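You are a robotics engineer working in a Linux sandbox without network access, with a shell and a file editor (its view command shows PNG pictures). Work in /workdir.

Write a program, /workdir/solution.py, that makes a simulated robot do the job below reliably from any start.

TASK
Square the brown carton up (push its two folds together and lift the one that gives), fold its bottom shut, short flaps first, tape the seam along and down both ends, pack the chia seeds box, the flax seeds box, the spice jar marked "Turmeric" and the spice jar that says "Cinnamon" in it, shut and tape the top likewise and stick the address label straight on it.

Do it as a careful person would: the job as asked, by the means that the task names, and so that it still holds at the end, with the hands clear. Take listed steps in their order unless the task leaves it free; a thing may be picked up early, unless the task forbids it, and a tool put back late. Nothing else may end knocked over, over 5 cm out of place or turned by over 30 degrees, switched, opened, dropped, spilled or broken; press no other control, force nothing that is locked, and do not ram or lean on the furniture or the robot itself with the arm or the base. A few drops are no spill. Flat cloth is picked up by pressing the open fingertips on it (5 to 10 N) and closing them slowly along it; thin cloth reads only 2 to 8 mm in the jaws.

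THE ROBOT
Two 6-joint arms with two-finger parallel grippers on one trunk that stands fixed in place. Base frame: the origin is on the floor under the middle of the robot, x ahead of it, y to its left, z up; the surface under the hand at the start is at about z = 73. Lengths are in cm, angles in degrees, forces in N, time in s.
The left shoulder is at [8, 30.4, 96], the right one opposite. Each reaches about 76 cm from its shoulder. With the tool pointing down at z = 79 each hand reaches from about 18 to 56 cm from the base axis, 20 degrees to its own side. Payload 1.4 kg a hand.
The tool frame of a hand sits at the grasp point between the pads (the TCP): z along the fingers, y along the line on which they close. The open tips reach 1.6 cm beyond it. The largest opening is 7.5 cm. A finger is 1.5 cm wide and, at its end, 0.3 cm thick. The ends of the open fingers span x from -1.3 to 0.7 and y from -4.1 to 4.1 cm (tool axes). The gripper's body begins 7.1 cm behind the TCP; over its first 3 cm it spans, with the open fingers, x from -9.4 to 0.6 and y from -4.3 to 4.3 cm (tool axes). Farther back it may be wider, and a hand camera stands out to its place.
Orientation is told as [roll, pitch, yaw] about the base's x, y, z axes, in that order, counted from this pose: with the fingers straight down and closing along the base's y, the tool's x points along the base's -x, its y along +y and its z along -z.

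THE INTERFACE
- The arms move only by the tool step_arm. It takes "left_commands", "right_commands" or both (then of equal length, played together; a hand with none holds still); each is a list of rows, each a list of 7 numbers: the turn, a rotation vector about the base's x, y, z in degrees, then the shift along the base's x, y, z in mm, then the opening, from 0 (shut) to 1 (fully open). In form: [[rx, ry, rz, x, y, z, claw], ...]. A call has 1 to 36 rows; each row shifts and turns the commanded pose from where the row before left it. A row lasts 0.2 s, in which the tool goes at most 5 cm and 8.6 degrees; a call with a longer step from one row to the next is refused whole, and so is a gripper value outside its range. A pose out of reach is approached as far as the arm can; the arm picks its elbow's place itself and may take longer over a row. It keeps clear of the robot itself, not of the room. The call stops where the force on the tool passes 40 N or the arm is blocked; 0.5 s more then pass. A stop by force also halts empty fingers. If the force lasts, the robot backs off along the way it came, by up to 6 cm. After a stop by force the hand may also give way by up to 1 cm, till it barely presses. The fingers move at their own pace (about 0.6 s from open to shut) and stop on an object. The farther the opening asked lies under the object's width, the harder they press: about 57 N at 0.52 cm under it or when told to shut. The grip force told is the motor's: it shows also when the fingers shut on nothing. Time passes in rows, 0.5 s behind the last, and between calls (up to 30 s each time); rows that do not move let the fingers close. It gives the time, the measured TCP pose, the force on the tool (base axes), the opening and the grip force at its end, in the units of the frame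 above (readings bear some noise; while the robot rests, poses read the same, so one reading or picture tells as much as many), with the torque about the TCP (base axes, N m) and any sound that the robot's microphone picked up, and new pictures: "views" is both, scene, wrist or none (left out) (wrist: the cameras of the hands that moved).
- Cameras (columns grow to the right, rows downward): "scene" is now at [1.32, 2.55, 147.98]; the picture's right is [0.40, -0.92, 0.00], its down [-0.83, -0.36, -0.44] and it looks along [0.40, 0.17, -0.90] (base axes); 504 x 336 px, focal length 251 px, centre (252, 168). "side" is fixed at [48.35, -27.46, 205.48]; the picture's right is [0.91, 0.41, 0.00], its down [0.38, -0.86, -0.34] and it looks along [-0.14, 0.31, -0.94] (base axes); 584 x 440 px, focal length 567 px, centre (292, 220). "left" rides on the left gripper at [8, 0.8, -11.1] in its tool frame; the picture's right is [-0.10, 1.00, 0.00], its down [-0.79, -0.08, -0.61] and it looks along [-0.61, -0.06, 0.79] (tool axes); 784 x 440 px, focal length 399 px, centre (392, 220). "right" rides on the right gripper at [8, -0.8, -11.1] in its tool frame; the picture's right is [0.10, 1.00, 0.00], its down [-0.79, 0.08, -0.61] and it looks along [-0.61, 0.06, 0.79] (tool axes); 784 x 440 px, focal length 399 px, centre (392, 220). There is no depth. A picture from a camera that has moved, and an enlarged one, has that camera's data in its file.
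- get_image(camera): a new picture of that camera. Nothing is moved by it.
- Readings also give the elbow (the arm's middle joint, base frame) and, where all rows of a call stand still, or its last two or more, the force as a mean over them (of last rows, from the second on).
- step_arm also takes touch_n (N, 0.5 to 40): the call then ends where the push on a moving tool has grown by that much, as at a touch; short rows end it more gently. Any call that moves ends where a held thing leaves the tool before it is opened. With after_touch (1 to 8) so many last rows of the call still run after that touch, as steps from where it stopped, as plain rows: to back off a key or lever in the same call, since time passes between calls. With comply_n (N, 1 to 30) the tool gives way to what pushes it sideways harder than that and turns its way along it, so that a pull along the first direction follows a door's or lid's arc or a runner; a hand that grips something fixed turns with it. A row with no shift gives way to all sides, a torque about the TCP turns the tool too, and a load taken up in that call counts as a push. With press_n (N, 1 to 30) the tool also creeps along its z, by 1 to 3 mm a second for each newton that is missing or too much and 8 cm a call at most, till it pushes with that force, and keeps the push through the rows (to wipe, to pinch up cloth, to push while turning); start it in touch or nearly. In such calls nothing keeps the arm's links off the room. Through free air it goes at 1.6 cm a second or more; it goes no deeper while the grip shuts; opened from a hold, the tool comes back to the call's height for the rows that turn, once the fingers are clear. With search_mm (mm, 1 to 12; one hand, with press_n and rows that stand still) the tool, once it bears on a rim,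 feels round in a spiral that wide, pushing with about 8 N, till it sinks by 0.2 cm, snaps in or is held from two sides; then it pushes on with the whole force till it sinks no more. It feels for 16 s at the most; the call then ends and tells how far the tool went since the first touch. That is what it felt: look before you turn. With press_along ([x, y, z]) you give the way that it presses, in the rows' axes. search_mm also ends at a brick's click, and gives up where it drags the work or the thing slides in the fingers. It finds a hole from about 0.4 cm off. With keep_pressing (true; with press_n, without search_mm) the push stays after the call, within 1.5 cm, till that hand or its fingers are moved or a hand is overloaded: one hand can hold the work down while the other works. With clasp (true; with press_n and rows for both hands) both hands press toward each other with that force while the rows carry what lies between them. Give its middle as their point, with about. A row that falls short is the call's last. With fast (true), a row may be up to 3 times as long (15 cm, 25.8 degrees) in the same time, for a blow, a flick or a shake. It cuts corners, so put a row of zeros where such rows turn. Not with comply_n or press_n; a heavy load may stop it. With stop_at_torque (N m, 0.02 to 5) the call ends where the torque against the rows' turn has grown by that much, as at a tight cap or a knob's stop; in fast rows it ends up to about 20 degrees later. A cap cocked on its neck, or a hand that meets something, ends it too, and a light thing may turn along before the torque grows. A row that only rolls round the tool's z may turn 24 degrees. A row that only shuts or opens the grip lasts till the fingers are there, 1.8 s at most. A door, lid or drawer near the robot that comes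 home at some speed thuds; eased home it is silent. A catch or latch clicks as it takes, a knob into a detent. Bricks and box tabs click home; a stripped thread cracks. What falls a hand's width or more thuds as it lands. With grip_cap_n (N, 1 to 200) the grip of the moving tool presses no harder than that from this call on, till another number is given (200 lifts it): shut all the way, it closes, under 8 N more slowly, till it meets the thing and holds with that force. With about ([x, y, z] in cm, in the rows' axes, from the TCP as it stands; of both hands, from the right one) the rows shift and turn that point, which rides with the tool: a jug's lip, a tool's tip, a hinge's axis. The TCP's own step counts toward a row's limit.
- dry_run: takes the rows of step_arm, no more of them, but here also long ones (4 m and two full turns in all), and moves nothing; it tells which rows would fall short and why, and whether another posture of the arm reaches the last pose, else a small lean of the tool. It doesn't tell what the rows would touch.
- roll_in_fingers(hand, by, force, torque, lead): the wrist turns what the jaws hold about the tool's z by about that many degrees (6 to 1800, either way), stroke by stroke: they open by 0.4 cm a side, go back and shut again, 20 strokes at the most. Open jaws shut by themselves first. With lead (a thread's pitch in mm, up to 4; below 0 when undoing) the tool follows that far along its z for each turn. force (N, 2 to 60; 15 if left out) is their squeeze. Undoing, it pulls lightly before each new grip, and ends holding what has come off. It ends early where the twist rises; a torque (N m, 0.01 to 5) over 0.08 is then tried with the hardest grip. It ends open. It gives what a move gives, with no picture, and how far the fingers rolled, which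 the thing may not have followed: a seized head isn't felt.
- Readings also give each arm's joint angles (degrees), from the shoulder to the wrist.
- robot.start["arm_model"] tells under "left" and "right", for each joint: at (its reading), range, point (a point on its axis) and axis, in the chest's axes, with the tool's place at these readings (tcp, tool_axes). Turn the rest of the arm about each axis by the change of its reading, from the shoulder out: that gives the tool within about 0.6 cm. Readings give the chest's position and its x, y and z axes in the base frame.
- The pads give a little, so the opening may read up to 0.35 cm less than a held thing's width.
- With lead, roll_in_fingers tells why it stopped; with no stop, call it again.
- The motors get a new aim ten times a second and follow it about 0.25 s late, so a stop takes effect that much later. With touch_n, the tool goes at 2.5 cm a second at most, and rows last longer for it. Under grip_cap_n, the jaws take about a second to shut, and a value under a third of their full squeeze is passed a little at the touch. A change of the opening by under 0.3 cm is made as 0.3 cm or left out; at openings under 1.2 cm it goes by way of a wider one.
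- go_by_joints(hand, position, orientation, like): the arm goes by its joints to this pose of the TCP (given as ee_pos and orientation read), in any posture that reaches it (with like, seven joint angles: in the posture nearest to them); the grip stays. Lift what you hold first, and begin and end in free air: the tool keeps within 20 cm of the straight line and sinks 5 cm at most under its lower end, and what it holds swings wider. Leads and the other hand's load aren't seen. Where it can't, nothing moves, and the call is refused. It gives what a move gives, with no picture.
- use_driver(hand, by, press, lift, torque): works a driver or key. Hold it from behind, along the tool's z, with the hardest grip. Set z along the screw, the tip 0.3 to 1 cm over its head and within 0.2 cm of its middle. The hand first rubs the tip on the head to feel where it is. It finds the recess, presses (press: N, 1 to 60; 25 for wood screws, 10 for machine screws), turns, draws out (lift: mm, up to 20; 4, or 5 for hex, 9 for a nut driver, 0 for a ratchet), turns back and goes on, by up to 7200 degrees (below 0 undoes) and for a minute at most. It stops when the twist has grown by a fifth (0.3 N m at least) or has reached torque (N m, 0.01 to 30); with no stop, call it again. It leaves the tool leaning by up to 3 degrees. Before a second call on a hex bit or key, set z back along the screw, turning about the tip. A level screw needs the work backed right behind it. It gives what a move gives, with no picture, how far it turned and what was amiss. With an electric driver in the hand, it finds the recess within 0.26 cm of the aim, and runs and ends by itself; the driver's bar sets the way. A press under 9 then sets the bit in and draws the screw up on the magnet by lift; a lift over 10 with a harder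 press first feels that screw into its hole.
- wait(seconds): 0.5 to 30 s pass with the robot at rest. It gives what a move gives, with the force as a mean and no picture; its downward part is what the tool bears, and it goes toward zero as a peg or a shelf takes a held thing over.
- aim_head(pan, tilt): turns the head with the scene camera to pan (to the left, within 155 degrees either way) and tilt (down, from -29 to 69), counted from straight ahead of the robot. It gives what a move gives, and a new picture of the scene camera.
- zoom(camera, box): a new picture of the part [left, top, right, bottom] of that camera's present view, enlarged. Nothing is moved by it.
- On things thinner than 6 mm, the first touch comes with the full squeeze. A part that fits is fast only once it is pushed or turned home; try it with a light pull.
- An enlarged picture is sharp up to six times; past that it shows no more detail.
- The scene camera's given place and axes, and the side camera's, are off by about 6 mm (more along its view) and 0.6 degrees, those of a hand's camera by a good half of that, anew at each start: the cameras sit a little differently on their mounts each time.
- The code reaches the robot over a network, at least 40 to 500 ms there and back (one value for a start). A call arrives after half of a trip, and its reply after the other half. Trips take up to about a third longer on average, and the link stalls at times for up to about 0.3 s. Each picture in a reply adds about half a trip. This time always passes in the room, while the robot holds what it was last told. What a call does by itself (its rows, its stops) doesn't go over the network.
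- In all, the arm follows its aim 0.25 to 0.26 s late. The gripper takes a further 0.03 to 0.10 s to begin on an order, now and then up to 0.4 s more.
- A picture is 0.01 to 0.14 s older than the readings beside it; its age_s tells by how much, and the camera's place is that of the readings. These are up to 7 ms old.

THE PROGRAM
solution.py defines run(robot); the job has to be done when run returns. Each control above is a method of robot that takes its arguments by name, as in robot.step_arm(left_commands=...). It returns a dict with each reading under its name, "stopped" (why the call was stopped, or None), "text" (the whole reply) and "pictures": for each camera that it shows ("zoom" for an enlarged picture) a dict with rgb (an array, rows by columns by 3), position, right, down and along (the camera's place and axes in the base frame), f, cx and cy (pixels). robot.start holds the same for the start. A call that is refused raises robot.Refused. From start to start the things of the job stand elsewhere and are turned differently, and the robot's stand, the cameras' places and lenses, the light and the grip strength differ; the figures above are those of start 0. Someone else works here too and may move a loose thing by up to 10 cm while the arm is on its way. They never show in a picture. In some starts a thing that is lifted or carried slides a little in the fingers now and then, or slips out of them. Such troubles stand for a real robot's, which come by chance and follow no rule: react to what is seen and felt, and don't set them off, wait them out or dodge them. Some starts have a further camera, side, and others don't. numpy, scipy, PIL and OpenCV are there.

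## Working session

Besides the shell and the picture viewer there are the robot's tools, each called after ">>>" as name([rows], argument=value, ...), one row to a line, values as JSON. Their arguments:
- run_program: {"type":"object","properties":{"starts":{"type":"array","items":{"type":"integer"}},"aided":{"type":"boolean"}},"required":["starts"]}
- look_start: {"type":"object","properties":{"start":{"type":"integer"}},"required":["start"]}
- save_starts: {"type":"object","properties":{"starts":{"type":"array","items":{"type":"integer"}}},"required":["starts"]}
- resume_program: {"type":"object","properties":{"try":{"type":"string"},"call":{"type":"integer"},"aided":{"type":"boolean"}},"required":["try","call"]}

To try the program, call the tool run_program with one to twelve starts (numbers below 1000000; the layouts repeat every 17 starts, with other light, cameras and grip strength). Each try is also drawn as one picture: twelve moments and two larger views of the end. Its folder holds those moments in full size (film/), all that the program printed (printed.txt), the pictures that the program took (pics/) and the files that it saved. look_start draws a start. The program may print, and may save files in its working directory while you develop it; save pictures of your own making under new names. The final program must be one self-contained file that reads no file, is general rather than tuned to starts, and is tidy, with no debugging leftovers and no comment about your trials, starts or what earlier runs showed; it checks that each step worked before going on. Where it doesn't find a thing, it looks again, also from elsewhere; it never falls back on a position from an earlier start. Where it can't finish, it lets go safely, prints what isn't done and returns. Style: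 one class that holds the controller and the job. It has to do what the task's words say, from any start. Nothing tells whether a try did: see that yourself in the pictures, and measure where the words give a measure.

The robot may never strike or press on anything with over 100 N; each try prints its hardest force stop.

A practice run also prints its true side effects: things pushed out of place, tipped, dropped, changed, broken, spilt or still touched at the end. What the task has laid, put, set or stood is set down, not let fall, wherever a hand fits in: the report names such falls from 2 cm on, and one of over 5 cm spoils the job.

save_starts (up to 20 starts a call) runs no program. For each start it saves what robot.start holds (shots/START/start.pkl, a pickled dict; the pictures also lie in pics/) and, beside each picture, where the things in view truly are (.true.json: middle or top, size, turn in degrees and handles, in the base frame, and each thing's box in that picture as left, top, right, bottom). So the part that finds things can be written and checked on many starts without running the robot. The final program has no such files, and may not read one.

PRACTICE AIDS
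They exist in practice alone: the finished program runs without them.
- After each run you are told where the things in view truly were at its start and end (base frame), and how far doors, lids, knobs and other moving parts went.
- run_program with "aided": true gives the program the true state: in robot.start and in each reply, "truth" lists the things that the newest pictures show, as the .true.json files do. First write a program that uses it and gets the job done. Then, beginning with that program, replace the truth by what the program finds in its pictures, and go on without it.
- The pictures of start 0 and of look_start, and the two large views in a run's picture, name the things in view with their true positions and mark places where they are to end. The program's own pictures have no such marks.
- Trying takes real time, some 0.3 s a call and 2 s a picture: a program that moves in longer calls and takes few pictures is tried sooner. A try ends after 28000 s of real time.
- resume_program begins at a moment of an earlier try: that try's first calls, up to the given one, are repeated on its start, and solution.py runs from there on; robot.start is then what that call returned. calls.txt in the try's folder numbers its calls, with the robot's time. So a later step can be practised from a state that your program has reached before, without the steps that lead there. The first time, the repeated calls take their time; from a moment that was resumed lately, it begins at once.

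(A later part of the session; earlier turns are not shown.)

```bash
cd /workdir && python3 tools/tapes.py 158; cat src/h_carry.py; ls runs/158_start292 runs/158_start292/pics | head -20; ls runs/158_start292/pics | wc -l
```

```text
158_start285 [350, 591] stops ['202@564.4', '203@565.2']
158_start286 [347, 584] stops []
158_start287 [339, 653] stops []
158_start288 [341, 577] stops []
158_start289 [346, 604] stops []
158_start290 [339, 596] stops []
158_start291 [328, 406, 567] stops []
158_start292 [339] stops []
158_start293 [367, 683] stops ['557@1565.1', '558@1566.0']
158_start294 [366, 445, 494, 632] stops ['424@1094.1', '425@1094.8']
158_start295 [429, 676] stops []
158_start296 [334, 390, 417, 665] stops ['323@869.4', '324@870.2', '348@921.0', '349@921.8', '436@1100.1', '437@1100.8', '651@1678.7', '652@1679.5']

    # ------------------------------------------------------------ moving the carton between two fingertips

    def carry_carton(self, frames, axle):
        """Tilts the carton through poses with a fingertip on each end wall; axle is their middle in the carton's frame.

        The hands turn along for most of the way; for the rest the carton swings about the fingertips.
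        """
        frames = np.concatenate([frames[:1], frames[:1], frames, frames[-1:], frames[-1:]])
        gaps = np.r_[3.5, 2.2, np.full(len(frames) - 4, .25), 2.2, 3.5]
        lifts = np.r_[4, np.zeros(len(frames) - 2), 4]
        panels = moving_panels([dict(self.carton, frame=frame) for frame in frames])
        obstacles = self.obstacles(['carton']) + list(panels.values())
        yaws = np.unwrap(yaw_of(frames), period=360)
        tilts = np.degrees(np.arccos(frames[:, 2, 2].clip(0, 1)))
        lean, swing, roll, lag, turned = grid([30, 42, 54, 66], [15, 35, 55, 75], np.arange(0, 360, 30), [0, .4],
                                              [90, 75, 60, 45])
        ways, other = {}, ()
        for hand, side in SIDE.items():
            points = axle - np.outer(side * (LENGTH / 2 + BOARD + gaps), X)
            tips = (frames[:, :3, :3] @ points[..., None])[..., 0] + frames[:, :3, 3] + np.outer(lifts, Z)
            grips = tool(np.outer(side * sin(lean), X) - np.outer(cos(lean), Z), -Y, np.zeros(3)) @ turn(Z, roll)
            headings = (turn(Z, yaws - np.outer(lag, yaws - yaws[-1]))
                        @ turn(X, swing[:, None] - np.minimum(tilts, turned[:, None])))
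            cost = abs(lean - 45) / 50 + abs(swing - 45) / 150 + lag / 2 + np.interp(turned, (45, 60, 90), (.8, .2, 0))
            ways[hand] = self.choose('take hold of the carton', hand, shift(tips) @ headings @ grips[:, None],
                                     obstacles, cost, opening=0, tips=6, other=other)
            other = self.along(hand, ways[hand], 0)
        for hand, way in ways.items():
            self.travel(hand, way[0], 0, hold=0)
        self.confirm_carton()
        pushes = {hand: [pushing(place, 10 * SIDE[hand] * frame[:3, 0]) for place, frame in zip(way[2:-2], frames[2:-2])]
                  for hand, way in ways.items()}
        self.follow({hand: way[1:3] for hand, way in ways.items()}, step=.8)
        self.follow({hand: way[:1] for hand, way in pushes.items()}, hold=2)
        self.follow(pushes, step=1, hold=2)
        self.follow({hand: way[-3:] for hand, way in ways.items()}, step=1)

    def tumble_carton(self, x, y):
        """Tips the standing carton a quarter turn away from the robot and sets it down at a place."""
        start = self.carton['frame']
        level = turn(Z, wrap(-90 - yaw_of(start))) @ start
        tilts, lifts = [0, 12, 24, 36, 48, 60, 70, 80, 90], [.8, 1, 1, 1, 1, .6, 0, -.3, -.3]
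        middles = np.interp(tilts, (0, 60, 90), (min(start[0, 3], x), x - 2.5, x))
        frames = [shift(lift * Z) @ resting(self.carton, turn(Y, tilt) @ level, middle, y)
                  for tilt, lift, middle in zip(tilts, lifts, middles)]
        self.carry_carton(np.array([start, shift(.8 * Z) @ start, *frames]), -2.5 * Y)
        self.carton = tipped(dict(self.carton, frame=level), x, y)

    # ------------------------------------------------------------ holding the carton by a flap

    def flap_grips(self, hand, wall, states, gap, aside=0., brush=0.):
        """Rows of poses that take an upper flap between the fingers, go with it through states and leave it.

        The hand comes in so far aside of the flap's first place, and may brush other flaps by so much.
        Returns the rows, their rating and where they grip.
        """
        half = (WIDTH if wall % 2 else LENGTH) / 2
        places = np.r_[1 - half, np.linspace(2 - half, half - 2, 9), half - 1]
        place, depth, lean, side = grid(places, [3.7, 4.5, 5.2], np.arange(-75, 76, 7.5), [1, -1])
        along = np.outer(sin(lean), X) - np.outer(cos(lean), Z)
        middle = np.column_stack([place, np.full(len(place), -BOARD / 2), depth])
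        grips = tool(along, np.cross(np.outer(side, Y), along), middle + TIP * along)
        flap = box(np.eye(4), (-half, -BOARD, -HEIGHT), (half, 0, FLAP))
        free = (box_distance(apply(grips, HAND_BALLS[:, :3]), flap) - HAND_BALLS[:, 3]).min(1) > .4
        free &= abs(place + TIP * sin(lean)) < half - 2.2 + 2 * (abs(place) < half - 1.5)
        backs = np.arange(3, 14, .5)
        drawn = apply(grips[:, None] @ shift(-backs[:, None] * Z), FINGER_BALLS[:, :2] @ np.array([X, Z]))
        too_near = (box_distance(drawn, flap) - FINGER_BALLS[:, 2]).min(-1) < (2 if lying(self.carton) else 1)
        back = backs[too_near.sum(1).clip(0, len(backs) - 1)]
        states = [states[0], states[0], *states, states[-1], states[-1]]
        flaps = np.array([flap_frame(state, wall, state['upper'][wall]) for state in states])
        flaps[:2] = flaps[:2] @ shift(aside * Y)
        ways = flaps @ grips[free, None]
        ways[:, [0, -1]] = ways[:, [0, -1]] @ shift(-back[free, None, None] * Z)
        panels = [panel for name, panel in moving_panels(states).items() if name != ('upper', wall)]
        openings = np.r_[gap, gap, np.full(len(states) - 4, BOARD), 2, 2]
        rating = self.rate(hand, ways, self.obstacles(['carton']), opening=openings, tips=4)
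        hopeful = rating > -.2
        rating[hopeful] = np.minimum(rating[hopeful],
                                     self.rate(hand, ways[hopeful], panels, opening=openings, tips=4, other=()) + brush)
        return ways, rating, place[free], depth[free], lean[free]

    def take_flap(self, hand, way, gap):
        self.travel(hand, way[0], gap, hold=0)
        self.confirm_carton()
        self.move(hand, way[1], step=1.2)
        self.move(hand, way[2], opening=0, step=.3, hold=5, grip_cap_n=25)
        if not .08 < self.width(hand) < .7:
            self.leave_flap(hand, way[1::-1], gap)
            raise Trouble('did not get hold of the flap')

    def leave_flap(self, hand, way, gap=2.):
        self.move(hand, way[-2], step=1, hold=0)
        self.grip(hand, gap, hold=2)
        self.move(hand, way[-1], step=1.5, hold=0)

    def carton_grips(self, hand, wall, states):
        """Ways to hold the carton by a long flap through states, their rating and cost, and the opening to come in with.

        The flap of a lying carton is bent up a little, as the wrist cannot come in level.
        """
        gap = 4.4 if lying(self.carton) else 2.6
        for bend in (10, 15, 20) if lying(self.carton) else (0,):
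            bent = [dict(state, upper=state['upper'] - bend * (abs(state['frame'][2, 2]) < .1) * np.eye(4)[wall])
                    for state in states]
            ways, rating, along, depth, _ = self.flap_grips(hand, wall, bent, gap, 4.5 * sin(bend))
            if rating.max() > .3:
                break
        return ways, rating, abs(along) / 20 + depth / 5, gap

    def stand_up(self, x, y, yaw):
        """Lifts the lying carton by its uppermost near flap and stands it on its far end."""
        self.park('right')
        start = self.carton['frame']
        twist = wrap(yaw - yaw_of(start))
        share = np.linspace(0, 1, 10)[1:]
        middles = start[:2, 3] + np.outer(share**2, (x, y) - start[:2, 3])
        frames = [shift(1.5 * Z) @ resting(self.carton, turn(Z, twist * t**2) @ turn(start[:3, 0], -90 * t) @ start, *middle)
                  for t, middle in zip(share, middles)]
        states = [dict(self.carton, frame=frame) for frame in (start, *frames, shift(-1.7 * Z) @ frames[-1])]
        ways, rating, cost, gap = self.carton_grips('left', uppermost(self.carton), states)
        way = ways[self.best('stand the carton up', rating, cost, lambda k: {'left': ways[k]})]
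        self.take_flap('left', way, gap)
        self.move('left', *way[3:-2], step=1.5, hold=2)
        self.carton = dict(self.carton, frame=shift(.2 * Z) @ states[-1]['frame'])
        self.leave_flap('left', way)

    def lead_carton(self, offset, twist):
        """Leads the standing carton by one of its long flaps through as much of a shift and a turn as a hand can."""
        holds = []
        for share in 1, .6, .35:
            states = [moved(self.carton, t * np.r_[offset, 0], t * twist) for t in np.linspace(0, share, 6)]
            for hand, wall in itertools.product(SIDE, (NEAR, FAR)):
                grips = self.carton_grips(hand, wall, states)
                holds.append((min(grips[1].max(), .6) + share / 3, hand, states[-1], grips))
            if max(hold[0] for hold in holds) > .6:
                break
        _, hand, last, (ways, rating, cost, gap) = max(holds, key=lambda hold: hold[0])
        way = ways[self.best('move the carton', rating, cost, lambda k: {hand: ways[k]})]
        self.take_flap(hand, way, gap)
        self.move(hand, *shift(.3 * Z) @ way[3:-2], step=1, hold=2)
        self.carton = last
        self.leave_flap(hand, way)

    def free_place(self, x, y, yaw):
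        """The place nearest to a wished one at which the carton stands clear of the trays and the table's edge."""
        u, v = grid(np.linspace(-1, 1, 7), np.linspace(-1, 1, 7))
        rim = np.column_stack([u * (LENGTH / 2 + BOARD), v * (WIDTH / 2 + BOARD), 0 * u])
        places = np.column_stack(grid(x + np.arange(-4, 12, .5), y + np.arange(-14, 10, .5), [yaw]))
        room = np.minimum(self.floor_room(places, rim), apply(standing(*places.T), rim)[..., 0].min(1) - self.table_edge)
        return places[np.argmin(np.linalg.norm(places[:, :2] - (x, y), axis=1) + 20 * np.maximum(2.2 - room, 0))]

    def place_carton(self, x, y, yaw, slack=1.5):
        """Brings the standing carton to a place; once it is shut, it need not be as close."""
        shut = self.carton['upper'].min() > 78
        for allowed in slack + .8 * shut + .3 * np.arange(5):
            start = self.carton['frame']
            offset, twist = (x, y) - start[:2, 3], wrap(yaw - yaw_of(start), 180)
            if np.linalg.norm(offset) < 1.2 * allowed and abs(twist) < 3.5 * allowed:
                self.face_carton(yaw)
                return
            if shut:
                self.drag_carton(np.r_[start[:2, 3], yaw_of(start)] + np.linspace(0, np.r_[offset, twist], 9))
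            else:
                self.lead_carton(offset, twist)
            self.check_carton(flaps=8 * (self.carton['upper'] > 10) * (not shut))
        raise Trouble('could not bring the carton to its place')

    def face_carton(self, yaw):
        """Names the standing carton's walls so that its yaw is near the given one."""
        carton = self.carton
        if abs(wrap(yaw_of(carton['frame']) - yaw)) > 90:
            self.carton = dict(moved(carton, yaw=180), upper=np.roll(carton['upper'], 2), lower=np.roll(carton['lower'], 2))
runs/158_start292:
calls.txt
film
film.png
pics
printed.txt
solution.py

runs/158_start292/pics:
000_left.json
000_left.png
000_right.json
000_right.png
000_scene.json
000_scene.png
000_side.json
000_side.png
001_scene.json
001_scene.png
005_zoom.json
230
```

View /workdir/view/a.png

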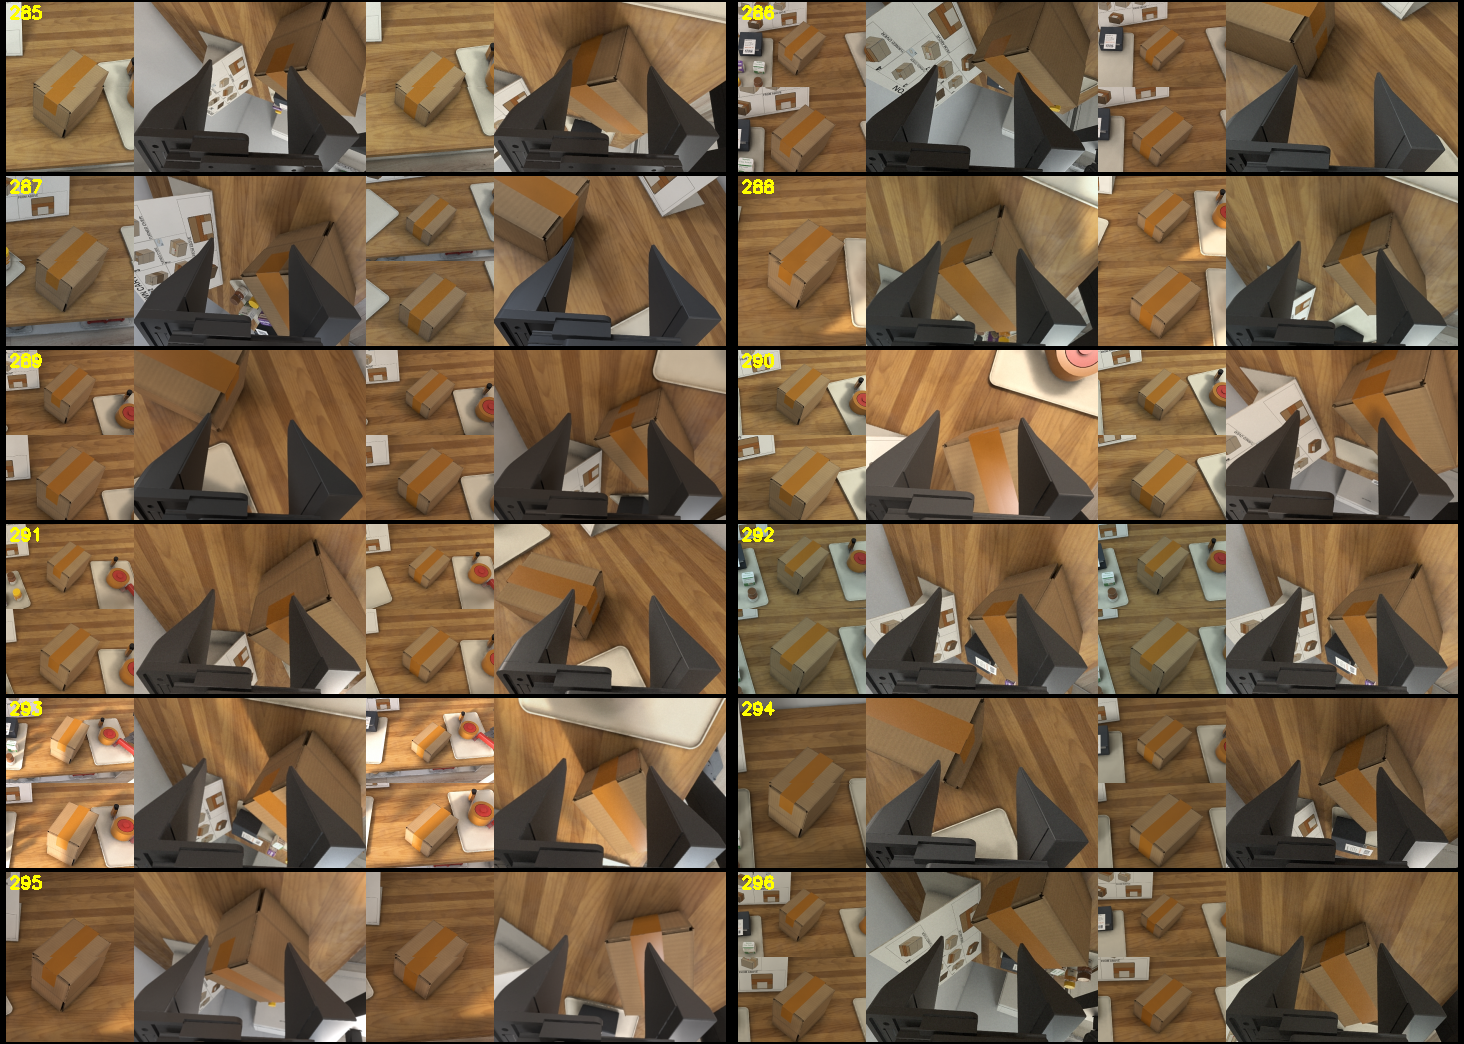

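View /workdir/runs/158_start292/film.png

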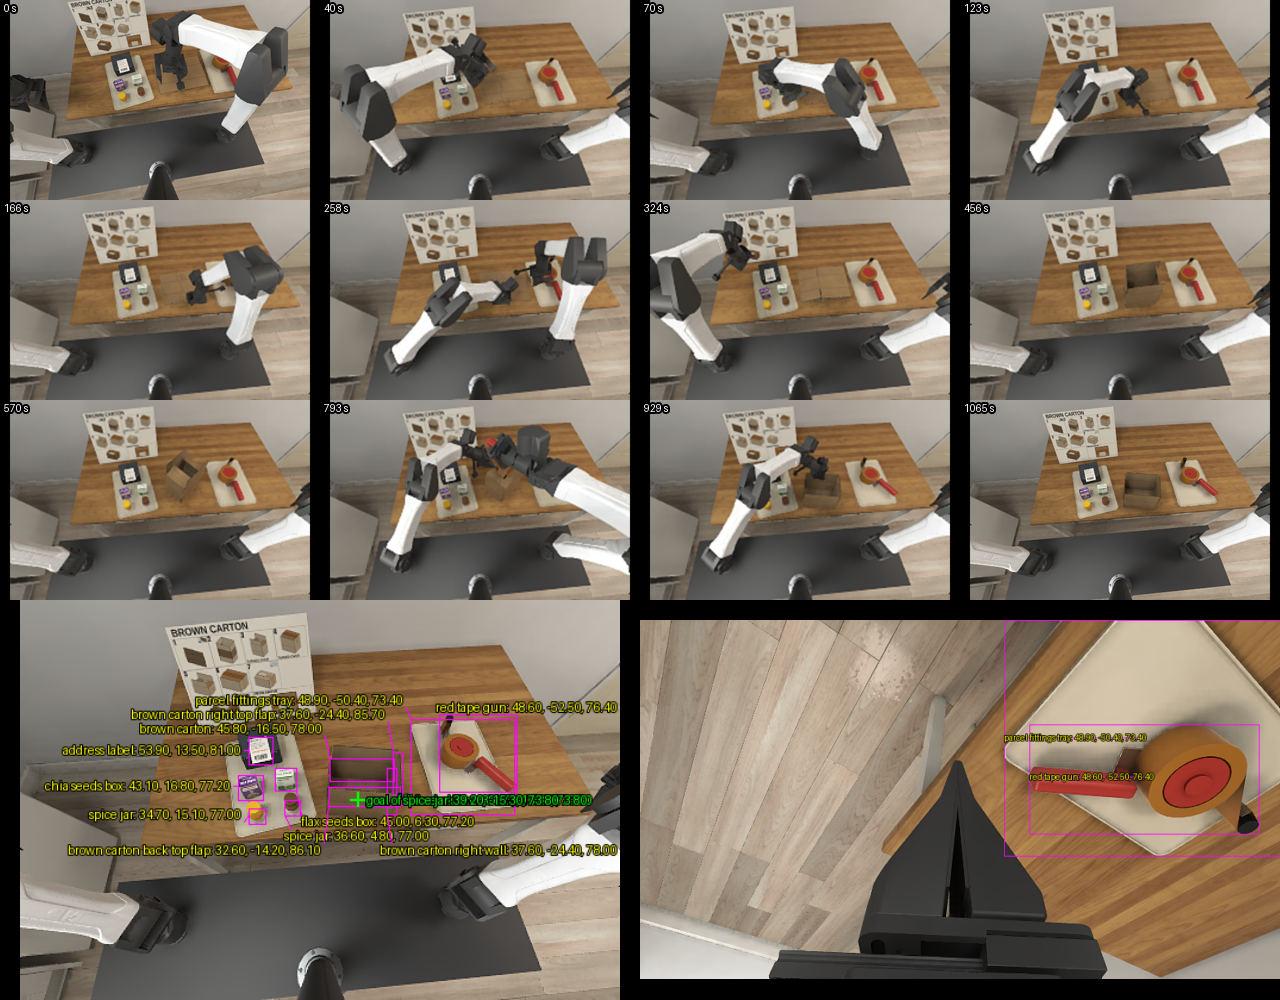

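```bash
cd /workdir && grep -n "PACKING_PLACE\b" src/b_models.py; diff src_152/k_pack.py src/k_pack.py; for d in runs/*_start*; do s=${d##*start}; if [ $((s % 17)) = 3 ]; then ls $d/st_*07stan* 2>/dev/null; fi; done | tail -8; for d in runs/1[0-9][0-9]_start*; do s=${d##*start}; if [ $((s % 17)) = 3 ] && [ -f $d/log.txt ]; then echo $d; grep -E "^ +chia seeds box (True|False|0|1)" $d/log.txt; fi; done; cat tools/S.py 2>/dev/null | head -60 || cat S.py | head -60; tail -32 runs/158_start292/calls.txt | tr '\n' ';'
```

```text
260:FOLDING_PLACE, TAPING_PLACE, PACKING_PLACE = (40, -16, -85), (47.5, -18, -47), (34.5, -11, -100)
79,80c79,80
<     def standing_plans(self, name, spots, twists, grips):
<         """Ways to stand one of the goods on one of some spots, turned by one of some twists, with one of some grips."""
---
>     def moving_plans(self, name, spots, twists, grips, face):
>         """Ways to set one of the goods down on a face, given some spots, twists from their headings, and grips."""
83c83
<         frames = standing(x, y, heading + twist, self.floor_at(x, y)) @ np.linalg.inv(own_foot(self.sizes[name]))
---
>         frames = standing(x, y, heading + twist, self.floor_at(x, y)) @ np.linalg.inv(face)
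85,86c85,86
<         return [self.goods_plan(hand, name, goods_grip(self.sizes[name], lean, 0, side), lowered, obstacles,
<                                 cost + abs(lean - 15) / 200) for hand in SIDE for lean, side in grips]
---
>         return [self.goods_plan(hand, name, grip, lowered, obstacles, cost + np.linalg.norm(grip[:2, 2] + (.26, 0)) / 3.3)
>                 for hand in SIDE for grip in grips]
89,99c89,108
<         """Stands one of the goods that has fallen over up again, and looks for it anew."""
<         spots = np.vstack([self.free_spots(name, hand) for hand in SIDE])
<         plans = self.standing_plans(name, spots, np.arange(0, 360, 30), list(zip(*grid([25, 35, 45, 55], [1, -1]))))
<         plan = self.best_plan(f'stand the {name} up', plans)
<         self.note('stand up', name, plan['hand'], plan['rating'], plan['take'][-1, :3, 2], plan['lowered'][-1, :3, 3])
<         self.carry_goods(name, plan['hand'], plan['grip'], plan['take'], plan['lowered'])
<         self.park()
<         self.dropped[name] = THINGS[name][2]
<         self.find_things([name], self.overview())
<         if fallen(self.sizes[name]):
<             raise Trouble(f'the {name} does not stand')
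---
>         """Stands one of the goods up again if it has fallen over. If it lies awkwardly, it is first laid in a handier way."""
>         for _ in range(4):
>             size = self.sizes[name]
>             if not fallen(size):
>                 return
>             spots = np.vstack([self.free_spots(name, hand) for hand in SIDE])
>             grips = [goods_grip(size, lean, 0, side) for lean in (25, 35, 45, 55) for side in (1, -1)]
>             plans = self.moving_plans(name, spots, np.arange(0, 360, 30), grips, own_foot(size))
>             if max(plan['rating'] for plan in plans) < -.1:
>                 rolls = [shift(.4 * Z) @ turn(X, roll, size[2] / 2 * Z) for roll in (-20, 20) if name in JARS]
>                 grips = [change @ goods_grip(size, lean, 0, side) for change in (np.eye(4), shift((-1.6, 0, .4)), *rolls)
>                          for lean in range(-60, 61, 12) for side in (1, -1)]
>                 plans = self.moving_plans(name, spots, np.arange(80, 281, 25), grips, np.eye(4))
>             plan = self.best_plan(f'stand the {name} up', plans)
>             self.note('stand up', name, plan['hand'], plan['rating'], plan['take'][-1, :3, 2], plan['lowered'][-1, :3, 3])
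>             self.carry_goods(name, plan['hand'], plan['grip'], plan['take'], plan['lowered'])
>             self.park()
>             self.dropped[name] = THINGS[name][2]
>             self.find_things([name], self.overview())
>         raise Trouble(f'the {name} does not stand')
110,111c119,120
<         twists = np.arange(0, 360, 15 if name in JARS else 180)
<         return self.standing_plans(name, spots, twists, [(lean, 1) for lean in range(-45, 46, 15)])
---
>         grips = [goods_grip(self.sizes[name], lean) for lean in range(-45, 46, 15)]
>         return self.moving_plans(name, spots, np.arange(0, 360, 15 if name in JARS else 180), grips, np.eye(4))
115,116c124
<         if fallen(self.sizes[name]):
<             self.stand_goods_up(name)
---
>         self.stand_goods_up(name)
runs/083_start71/st_0352_07stanupri.pkl
runs/098_start156/st_0325_07stanupri.pkl
runs/100_start173/st_0301_07stanupri.pkl
runs/119_start190/st_0320_07stanupri.pkl
runs/127_start207/st_0325_07stanupri.pkl
runs/131_start224/st_0322_07stanupri.pkl
runs/142_start241/st_0319_07stanupri.pkl
runs/100_start173
   chia seeds box True left 0.23 [-0.5  -0.   -0.87] [ 40.26 -19.14  73.7 ]
runs/119_start190
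   chia seeds box True left 0.21 [-0.5  -0.   -0.87] [ 41.68 -18.4   73.7 ]
runs/127_start207
   chia seeds box True left 0.29 [-0.57 -0.   -0.82] [ 40.97 -19.38  73.7 ]
runs/128_start207
runs/131_start224
   chia seeds box True left 0.28 [-0.57 -0.   -0.82] [ 40.96 -18.12  73.7 ]
runs/142_start241
   chia seeds box True left 0.23 [-0.5  -0.   -0.87] [ 40.47 -18.89  73.7 ]
342 985.6 s zoom;343 986.1 s zoom;344 986.6 s zoom;345 1002.6 s step_arm;346 1004.0 s step_arm;347 1005.4 s step_arm;348 1005.7 s zoom;349 1006.2 s zoom;350 1006.6 s zoom;351 1007.1 s zoom;352 1007.6 s zoom;353 1008.1 s zoom;354 1015.2 s zoom;355 1015.6 s zoom;356 1016.1 s zoom;357 1016.5 s zoom;358 1032.4 s step_arm;359 1033.8 s step_arm;360 1035.2 s step_arm;361 1035.5 s zoom;362 1036.0 s zoom;363 1036.4 s zoom;364 1036.9 s zoom;365 1037.3 s zoom;366 1037.8 s zoom;367 1045.1 s zoom;368 1045.6 s zoom;369 1046.0 s zoom;370 1046.5 s zoom;371 1061.7 s step_arm;372 1063.1 s step_arm;373 1064.6 s step_arm;
```

```bash
cd /workdir && cat py; nproc; cat > /tmp/q.py <<'E'
from S import *
import time
for run,call in (('142_start241',319),('131_start224',322),('119_start190',320)):
    b = bot(run, call)
    f=b.carton['frame']; print(run, f[:2,3], yaw_of(f), 'free', b.free_place(*PACKING_PLACE), 'edge', b.table_edge, b.errors['left'][:6])
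    b.carton = moved(b.carton, np.r_[np.array([39.2,-15.3])-f[:2,3],0], -100-yaw_of(f))
    t=time.time(); plans=b.packing_plans('chia seeds box')
    for h in SIDE: print(h, 'rating', max(p['rating'] for p in plans if p['hand']==h), 'lowering', max(p['lowering'] for p in plans if p['hand']==h))
    print('relay', max(p['rating'] for p in b.relay_plans('chia seeds box', plans)), time.time()-t)
E
./py /tmp/q.py; for r in 142_start241 131_start224 119_start190 127_start207 100_start173; do grep -B3 "07stanupri" runs/$r/log.txt | grep " q=" | tail -1 | cut -c1-150; done
```

```text
#!/bin/bash
# runs a script with S importable
PYTHONPATH=/workdir:$PYTHONPATH exec python3 "$@"
2
142_start241 [ 38.57 -15.05] -100.03998221914084 free [  38.5  -15.  -100. ] edge 27.5 [-0.82 -0.22  0.77  0.27 -1.91 -2.35]
left rating 0.2230479901564227 lowering 0.2230479901564227
right rating -1.4553624124313984 lowering 0.7233105568655914
relay -0.6878547196809421 1.0148255825042725
131_start224 [ 39.07 -14.28] -100.25054581766204 free [  39.   -14.5 -100. ] edge 28.0 [-0.96 -0.43  1.23  0.09 -1.79 -2.5 ]
left rating 0.2891426560088628 lowering 0.2891426560088628
right rating -2.2684213615681514 lowering 0.7561199843419674
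relay -1.0361114244433338 0.9916510581970215
119_start190 [ 39.8  -14.56] -100.54977802818341 free [  39.5  -14.5 -100. ] edge 28.5 [-0.96  0.03  0.48  0.47 -1.94 -2.26]
left rating 0.22294330111120808 lowering 0.22294330111120808
right rating -1.488285525319533 lowering 0.7561188486674835
relay -0.7362810747595674 1.0274853706359863
  m q=1.35 at [ 38.6 -15.   78.2] yaw -100.0 skew 90 up [ 3. -0. -0.  2.] [319]  
  m q=1.30 at [ 39.1 -14.3  78.2] yaw -100.3 skew 90 up [ 2. -1. -1.  2.] [322]  
  m q=1.33 at [ 39.8 -14.6  78.2] yaw -100.5 skew 90 up [ 2. -1. -0.  2.] [320]  
  m q=1.23 at [ 39.1 -15.5  78.2] yaw -100.0 skew 90 up [ 3. -1. -1.  2.] [325]  
  m q=1.26 at [ 38.4 -15.3  78.2] yaw -100.4 skew 90 up [ 3. -1. -0.  1.] [301]  
```

```bash
cd /workdir && cat > /tmp/q2.py <<'E'
from S import *
import glob, re
ims=[]
for s in range(285,297):
    fs=sorted(glob.glob(f'runs/158_start{s}/pics/*_zoom.png'), key=lambda f:int(re.findall(r'(\d+)_zoom',f)[0]))
    im=cv2.imread(fs[-1]); im=cv2.resize(im,(330,240)); cv2.putText(im,str(s),(4,22),0,.7,(0,255,255),2); ims.append(im)
cv2.imwrite('view/ends158.png', np.vstack([np.hstack(ims[i:i+4]) for i in (0,4,8)]))
print([f.split('/')[-1][:-4] for f in sorted(glob.glob('runs/158_start295/pics/*.png')) if 290<int(f.split('/')[-1].split('_')[0])<432 and 'zoom' not in f])
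E
./py /tmp/q2.py; cat > /tmp/q3.py <<'E'
from S import *
b = bot('142_start241', 319); c=b.carton; f=c['frame']
for yaw in (-100,-112,-88):
  print('yaw',yaw)
  for dx,dy in ((0,0),(1,-1),(2,-2),(3,-3),(-1,1)):
    b.carton = moved(c, np.r_[np.array([39.2+dx,-15.3+dy])-f[:2,3],0], yaw-yaw_of(f)); out=[]
    for name in ('chia seeds box','turmeric jar'):
        plans=b.packing_plans(name); out.append(round(float(max(p['rating'] for p in plans)),2))
    print(dx,dy,out)
E
./py /tmp/q3.py; grep -n "PLACES =" -A2 src/b_models.py
```

```text
['321_left', '387_left', '429_right']
yaw -100
0 0 [0.22, -0.46]
1 -1 [0.22, -0.56]
2 -2 [0.22, -0.56]
3 -3 [-0.16, -0.56]
-1 1 [0.23, -0.13]
yaw -112
0 0 [0.1, -0.16]
1 -1 [0.09, -0.54]
2 -2 [0.09, -0.56]
3 -3 [0.09, -0.53]
-1 1 [0.43, 0.07]
yaw -88
0 0 [0.38, -0.51]
1 -1 [-0.13, -0.51]
2 -2 [-0.55, -0.56]
3 -3 [-1.45, -0.56]
-1 1 [0.38, -0.27]
256:PLACES = {'chia seeds box': (3.3, 2.4), 'flax seeds box': (-3.3, 2.4), 'turmeric jar': (3.4, -3.5), 'cinnamon jar': (-3.4, -3.5)}
257-JARS = 'turmeric jar', 'cinnamon jar'
258-WORK_SPOT, HEAD = np.array([42, -18, TABLE]), np.array([1, 0, 148])
```

View /workdir/view/ends158.png

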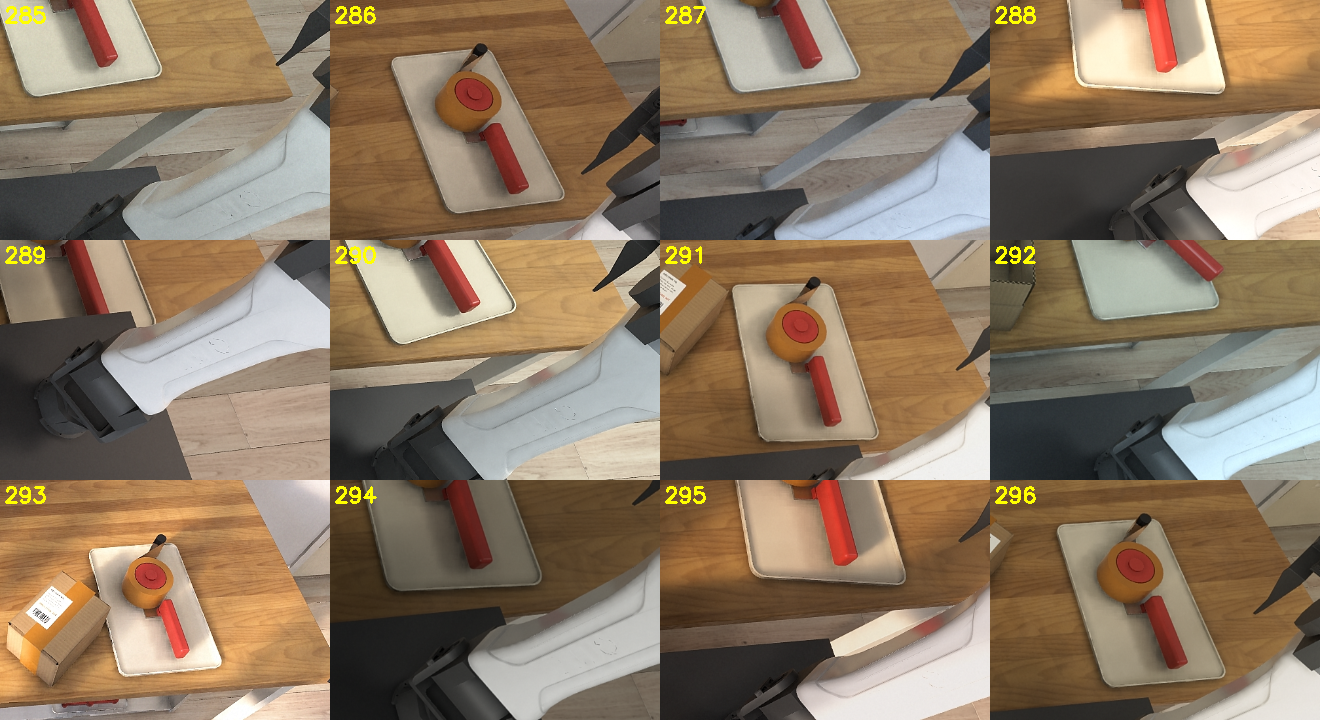

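```bash
cd /workdir && cat > /tmp/q3.py <<'E'
from S import *
import glob, sys, re
part=int(sys.argv[1]); R=np.random.default_rng(part)
by={}
for f in sorted(glob.glob('runs/1[34]*_start*/st_*07stanupri.pkl')):
    run=f.split('/')[1]; by[int(run.split('start')[1])%17]=(run,int(re.findall(r'st_(\d+)',f)[0]))
for lay,(run,call) in sorted(by.items())[part::2]:
    b = bot(run, call); c=b.carton; out=[]
    for k in range(3):
        b.carton = dict(moved(c, np.r_[R.normal(0,1,2),0], R.normal(0,3)), upper=c['upper']+R.normal(0,2,4)); b.packed={}
        row=[]
        for name in PLACES:
            plans=b.packing_plans(name); d=max(p['rating'] for p in plans)
            if d<=.15:
                r=max(p['rating'] for p in b.relay_plans(name,plans))
                if r<.1: row.append(f"{name[:4]} {d:.2f}/{r:.2f}/{max(p['lowering'] for p in plans if p['hand']=='left'):.2f}")
            b.packed[name]=np.linalg.inv(b.carton['frame'])@max(plans,key=lambda p:p['lowering']-p['cost'])['lowered'][-1]
        out.append(row)
    print(lay,out,flush=True)
E
export OMP_NUM_THREADS=1; (timeout 280 ./py /tmp/q3.py 0 > /tmp/o0 2>&1 &) ; timeout 280 ./py /tmp/q3.py 1 > /tmp/o1 2>&1; sleep 8; cat /tmp/o0 /tmp/o1
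cat > /tmp/q2.py <<'E'
from S import *
a=cv2.imread('runs/158_start296/film.png')[600:,:640]
fs=['runs/158_start295/pics/321_left.png']+sorted(f for f in __import__('glob').glob('runs/158_start295/pics/3[2-4]*_zoom.png'))[:3]
print(fs)
ims=[cv2.resize(cv2.imread(f),(320,200)) for f in fs]
cv2.imwrite('view/b295.png', np.hstack([a,np.vstack([np.hstack(ims[:2]),np.hstack(ims[2:])])]))
E
./py /tmp/q2.py; sed -n 312,350p runs/158_start295/calls.txt | tr '\n' ';'; ls runs/158_start296/film
```

```text
0 [[], [], []]
2 [[], [], []]
4 [[], [], []]
6 [[], [], []]
8 [[], [], []]
10 [[], [], []]
12 [[], [], []]
14 [[], [], []]
16 [[], [], []]
1 [[], [], []]
3 [[], ['chia 0.03/-0.83/0.03'], []]
5 [[], [], []]
7 [[], [], []]
9 [[], [], []]
11 [[], [], []]
13 [[], [], []]
15 [[], [], []]
['runs/158_start295/pics/321_left.png', 'runs/158_start295/pics/327_zoom.png']
312 801.8 s zoom;313 801.9 s zoom;314 802.0 s zoom;315 802.2 s zoom;316 802.3 s zoom;317 802.4 s zoom;318 808.0 s zoom;319 808.1 s zoom;320 808.2 s zoom;321 808.4 s zoom;322 821.0 s zoom;323 821.1 s zoom;324 821.2 s zoom;325 821.3 s zoom;326 821.4 s zoom;327 821.5 s zoom;328 827.0 s step_arm;329 827.1 s zoom;330 829.8 s step_arm;331 832.0 s step_arm;332 834.3 s step_arm;333 839.6 s step_arm;334 844.5 s step_arm;335 844.6 s zoom;336 846.3 s step_arm;337 852.7 s step_arm;338 854.0 s step_arm;339 854.1 s get_image;340 855.5 s step_arm;341 857.4 s step_arm;342 858.6 s step_arm;343 859.8 s step_arm;344 860.7 s step_arm;345 860.8 s zoom;346 862.4 s step_arm;347 865.0 s step_arm;348 867.1 s step_arm;349 868.9 s step_arm;350 872.3 s step_arm;00_0s.png
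01_38s.png
02_103s.png
03_161s.png
04_261s.png
05_370s.png
06_581s.png
07_800s.png
08_1009s.png
09_1190s.png
10_1468s.png
11_1718s.pngTraceback (most recent call last):
  File "/tmp/q2.py", line 6, in <module>
    cv2.imwrite('view/b295.png', np.hstack([a,np.vstack([np.hstack(ims[:2]),np.hstack(ims[2:])])]))
                                                                            ~~~~~~~~~^^^^^^^^^
    return _nx.concatenate(arrs, 1, dtype=dtype, casting=casting)
           ~~~~~~~~~~~~~~~^^^^^^^^^^^^^^^^^^^^^^^^^^^^^^^^^^^^^^^
ValueError: need at least one array to concatenate
```

View /workdir/view/b295.png

```text
The path /workdir/view/b295.png does not exist. Please provide a valid path.
```

```bash
cd /workdir && cat > /tmp/q2.py <<'E'
from S import *
a=cv2.imread('runs/158_start296/film.png')[600:,:640]
import glob
fs=['runs/158_start295/pics/321_left.png','runs/158_start295/pics/327_zoom.png']+sorted(glob.glob('runs/158_start295/pics/3[5-7]*_zoom.png'))[3:5]
print(fs)
ims=[cv2.resize(cv2.imread(f),(340,200)) for f in fs]
cv2.imwrite('view/b295.png', np.hstack([a,np.vstack([np.hstack(ims[:2]),np.hstack(ims[2:])])]))
E
./py /tmp/q2.py; sed -n 350,385p runs/158_start295/calls.txt | tr '\n' ';'; grep -n "max(plan\['rating'\] for" src/*.py; cat src/l_label.py | sed -n 1,127p
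```

```text
['runs/158_start295/pics/321_left.png', 'runs/158_start295/pics/327_zoom.png', 'runs/158_start295/pics/361_zoom.png', 'runs/158_start295/pics/362_zoom.png']
350 872.3 s step_arm;351 874.2 s step_arm;352 877.8 s step_arm;353 878.2 s dry_run;354 880.8 s step_arm;355 883.0 s step_arm;356 885.8 s step_arm;357 888.7 s step_arm;358 894.7 s step_arm;359 900.7 s step_arm;360 904.4 s step_arm;361 906.6 s step_arm;362 908.6 s step_arm;363 912.1 s step_arm;364 914.9 s step_arm;365 917.2 s step_arm;366 923.6 s step_arm;367 929.7 s step_arm;368 935.4 s step_arm;369 938.4 s step_arm;370 939.3 s step_arm;371 940.9 s step_arm;372 942.3 s step_arm;373 942.3 s zoom;374 943.8 s zoom;375 943.9 s zoom;376 945.6 s step_arm;377 950.8 s step_arm;378 955.8 s step_arm;379 955.8 s get_image;380 961.8 s step_arm;381 969.0 s step_arm;382 970.4 s step_arm;383 974.1 s step_arm;384 974.2 s zoom;385 977.0 s step_arm;src/k_pack.py:97:            if max(plan['rating'] for plan in plans) < -.1:
src/k_pack.py:127:            direct = attempt or max(plan['rating'] for plan in plans) > .15

    # ------------------------------------------------------------ the label

    @staticmethod
    def laying_way(label, grip):
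        """Poses in which a hand brings the label down to a pose, and then draws out from under it."""
        down, end = label @ grip, label[..., :3, 0] * (1, 1, 0)
        return np.stack([shift(3 * Z) @ down, down, shift(2.5 * end) @ down @ shift(-Z),
                         shift(3 * end + 3 * Z) @ down @ shift(-2 * Z)], -3)

    def label_plans(self, hand):
        """Ways in which a hand pinches the label's free end, peels it off and lays it along the seam."""
        heading, side, aside = grid(np.arange(-90, 91, 15), [1, -1], [-1.9, 0, 1.9])
        level = -np.column_stack([cos(heading), sin(heading), 0 * heading])
        pads = np.column_stack([3.65 + 0 * aside, aside, 0 * aside])
        deep = np.minimum(.85 / (cos(heading) + 1e-9), (2.9 - aside * np.sign(heading)) / (abs(sin(heading)) + 1e-9)) < 1.75
        level, pads, side = level[deep], pads[deep], side[deep]
        grips = tool(level, side[:, None] * np.cross(Z, level), pads + .7 * level)
        label = self.place_of('label') @ shift(FEEDER_HEIGHT * Z)
        nose = -LABEL_SIZE[0] / 2 * X
        peeled = label @ shift(np.outer([0, 0, 0, 4], Z)) @ turn(Y, [0, -12, -25, -25], nose)
        along, across, tilt = grid([-3, -1.5, 0, 1.5, 3], [3.1, -3.1], [10, 15, 20, 27])
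        places = carton_top(self.carton) @ standing(along, across, 90 + 90 * SIDE[hand], 0)
        laid = places @ turn(Y, -tilt, nose)
        laying = np.array([self.rate(hand, self.laying_way(laid, grip), self.obstacles(), opening=1.2, tips=2, other=())
                           for grip in grips])
        laying_cost = tilt / 60 + abs(along) / 15
        plans = []
        for grip, ahead, pad, rating in zip(grips, level, pads, laying):
            last = np.argmax(np.minimum(rating, .7) - laying_cost)
            for pitch in 0, 10, 20, 30:
                pitched = shift(pad) @ turn(np.cross(Z, ahead), pitch) @ shift(-pad) @ grip
                take = np.concatenate([label @ shift(np.outer([-4, -2], ahead)) @ pitched, peeled @ pitched])
                taking, = self.rate(hand, take[None], self.obstacles(), opening=np.r_[2.2, 2.2, 2.2, 0, 0, 0], tips=4, other=())
                cost = laying_cost[last] + pitch / 60 + (1 + ahead[0]) / 5 + abs(pad[1]) / 20 - SIDE[hand] / 8
                plans.append({'rating': min(taking, rating[last], .7), 'cost': cost, 'hand': hand, 'grip': grip,
                              'take': take, 'place': places[last], 'laid': laid[last]})
        return plans

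    def peel_label(self, plan):
        hand = plan['hand']
        self.park(OTHER[hand])
        self.travel(hand, plan['take'][0], 2.2, hold=2)
        moved_by = self.check_thing('label', hand)
        take = shift(moved_by * (np.linalg.norm(moved_by) > 1.6)) @ plan['take']
        take = take @ self.steer(hand, take[:3])
        self.move(hand, take[2], opening=0, hold=6, grip_cap_n=200)
        self.move(hand, *take[3:], step=.5)
        self.load[hand], self.label_plan = label_load(plan['grip']), plan

    def measure_label(self, hand):
        """Corrects how the label sits in the fingers, from the head's view of it."""
        frame = self.hand_pose(hand) @ self.load[hand]['frame']
        picture = self.look(corners(slab(frame, (14, 11, 1))), 5)
        values, quality = fit_best([picture], lambda v: label_model(frame @ standing(*v[:3], 0), v[3]),
                                   [(0, 0, yaw, 1) for yaw in (0, -12, 12)], (.4, .4, 5, .5), keep=2, blurs=(.5, .25, .12, .06))
        self.note('label', values, quality)
        if quality < .27:
            self.load[hand] = self.label_plan = None
            raise Trouble('the label is not in the fingers')
        x, y, yaw, _ = values
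        yaw *= np.interp(abs(yaw), (3, 11), (0, 1))  # seen from the side, a label that hangs unevenly looks a little turned
        self.load[hand] = label_load(np.linalg.inv(self.load[hand]['frame'] @ standing(x, y, yaw, 0)))

    def dabs(self, hands, label, places, opening, other=None):
        """One of the hands, and poses in which its fingertips, side by side across a lying label, are over places and on them."""
        lean, twist, side = grid(np.arange(-45, 56, 10), [0, 15, -15, 30, -30], [1, -1])
        grips = turn(Z, twist) @ tool(np.outer(sin(lean), X) - np.outer(cos(lean), Z), np.outer(side, X), np.zeros(3))
        ways = label @ shift([(x, 0, z) for x in places for z in (2.5, 0)]) @ grips[:, None]
        rating = np.concatenate([self.rate(hand, ways, self.obstacles(), opening=opening, tips=4, other=other) for hand in hands])
        cost = np.tile(abs(lean - 15) / 60 + abs(twist) / 40, len(hands))
        which, index = divmod(self.best('press the label on', rating, cost), len(ways))
        return hands[which], ways[index].reshape(-1, 2, 4, 4)

    def lay_label(self, plan):
        """Sets the held label's nose on the carton, holds it down there and draws the pinching fingers out."""
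        hand, presser = plan['hand'], OTHER[plan['hand']]
        self.travel(hand, self.laying_way(plan['laid'], plan['grip'])[0], hold=2)
        self.measure_label(hand)
        above, down, out, away = self.laying_way(plan['laid'], np.linalg.inv(self.load[hand]['frame']))
        over, on = self.dabs([presser], plan['place'], [-2.7], 3.2, self.along(hand, down))[1][0]
        correction = self.steer(hand, [above, (above + down) / 2])
        self.move(hand, down @ correction, step=.4, hold=2)
        self.load[hand] = None
        self.travel(presser, shift(2 * Z) @ over, 3.2, hold=0)
        self.move(presser, over, on, pushing(on, -8 * Z), step=1, hold=2)
        self.grip(hand, 1.2)
        self.move(hand, out @ correction, away, step=.5)
        self.grip(hand, 0)  # should the label cling to a finger, it is held again
        self.move(presser, on, over)
        self.park()
        try:
            self.find_stuck_label(plan['place'])
        except Trouble:
            self.load[hand] = label_load(plan['grip'])
            raise

    def press_label(self, label):
        """Dabs the lying label down from its nose to its end."""
        for opening in 3.8, 0:
            hand, way = self.dabs(list(SIDE), label, np.linspace(-3.7, 3.7, 6), opening, ())
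            self.park(OTHER[hand])
            self.travel(hand, way[0, 0], opening, hold=0)
            self.move(hand, *[waypoint for over, on in way for waypoint in (over, on, pushing(on, -7 * Z), on, over)], step=1.3)

    def find_stuck_label(self, expected):
        """Where the label lies on the carton."""
        picture = self.look(corners(slab(expected, (18, 14, 1))), 5)
        values, quality = fit_best([picture], lambda v: label_model(expected @ standing(*v, -.3)),
                                   [(0, 0, yaw) for yaw in (0, -10, 10)], (.8, .8, 5), keep=2)
        self.note('stuck', values, quality)
        if quality < .3:
            raise Trouble('the label is not on the carton')
        return expected @ standing(*values, 0)

    def stick_label(self):
        """Takes the label from its feeder and sticks it on the carton's top, along the seam."""
        if not self.label_plan:
            self.peel_label(self.best_plan('stick the label on', self.label_plans('left') + self.label_plans('right')))
        if self.load[self.label_plan['hand']]:
            self.lay_label(self.label_plan)
        self.press_label(self.find_stuck_label(self.label_plan['place']))
        self.park()
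        twist = wrap(yaw_of(self.find_stuck_label(self.label_plan['place'])) - yaw_of(self.carton['frame']), 180)
        self.note('twist', twist)
        if abs(twist) > 10:
            raise Trouble('the label sits askew')
```

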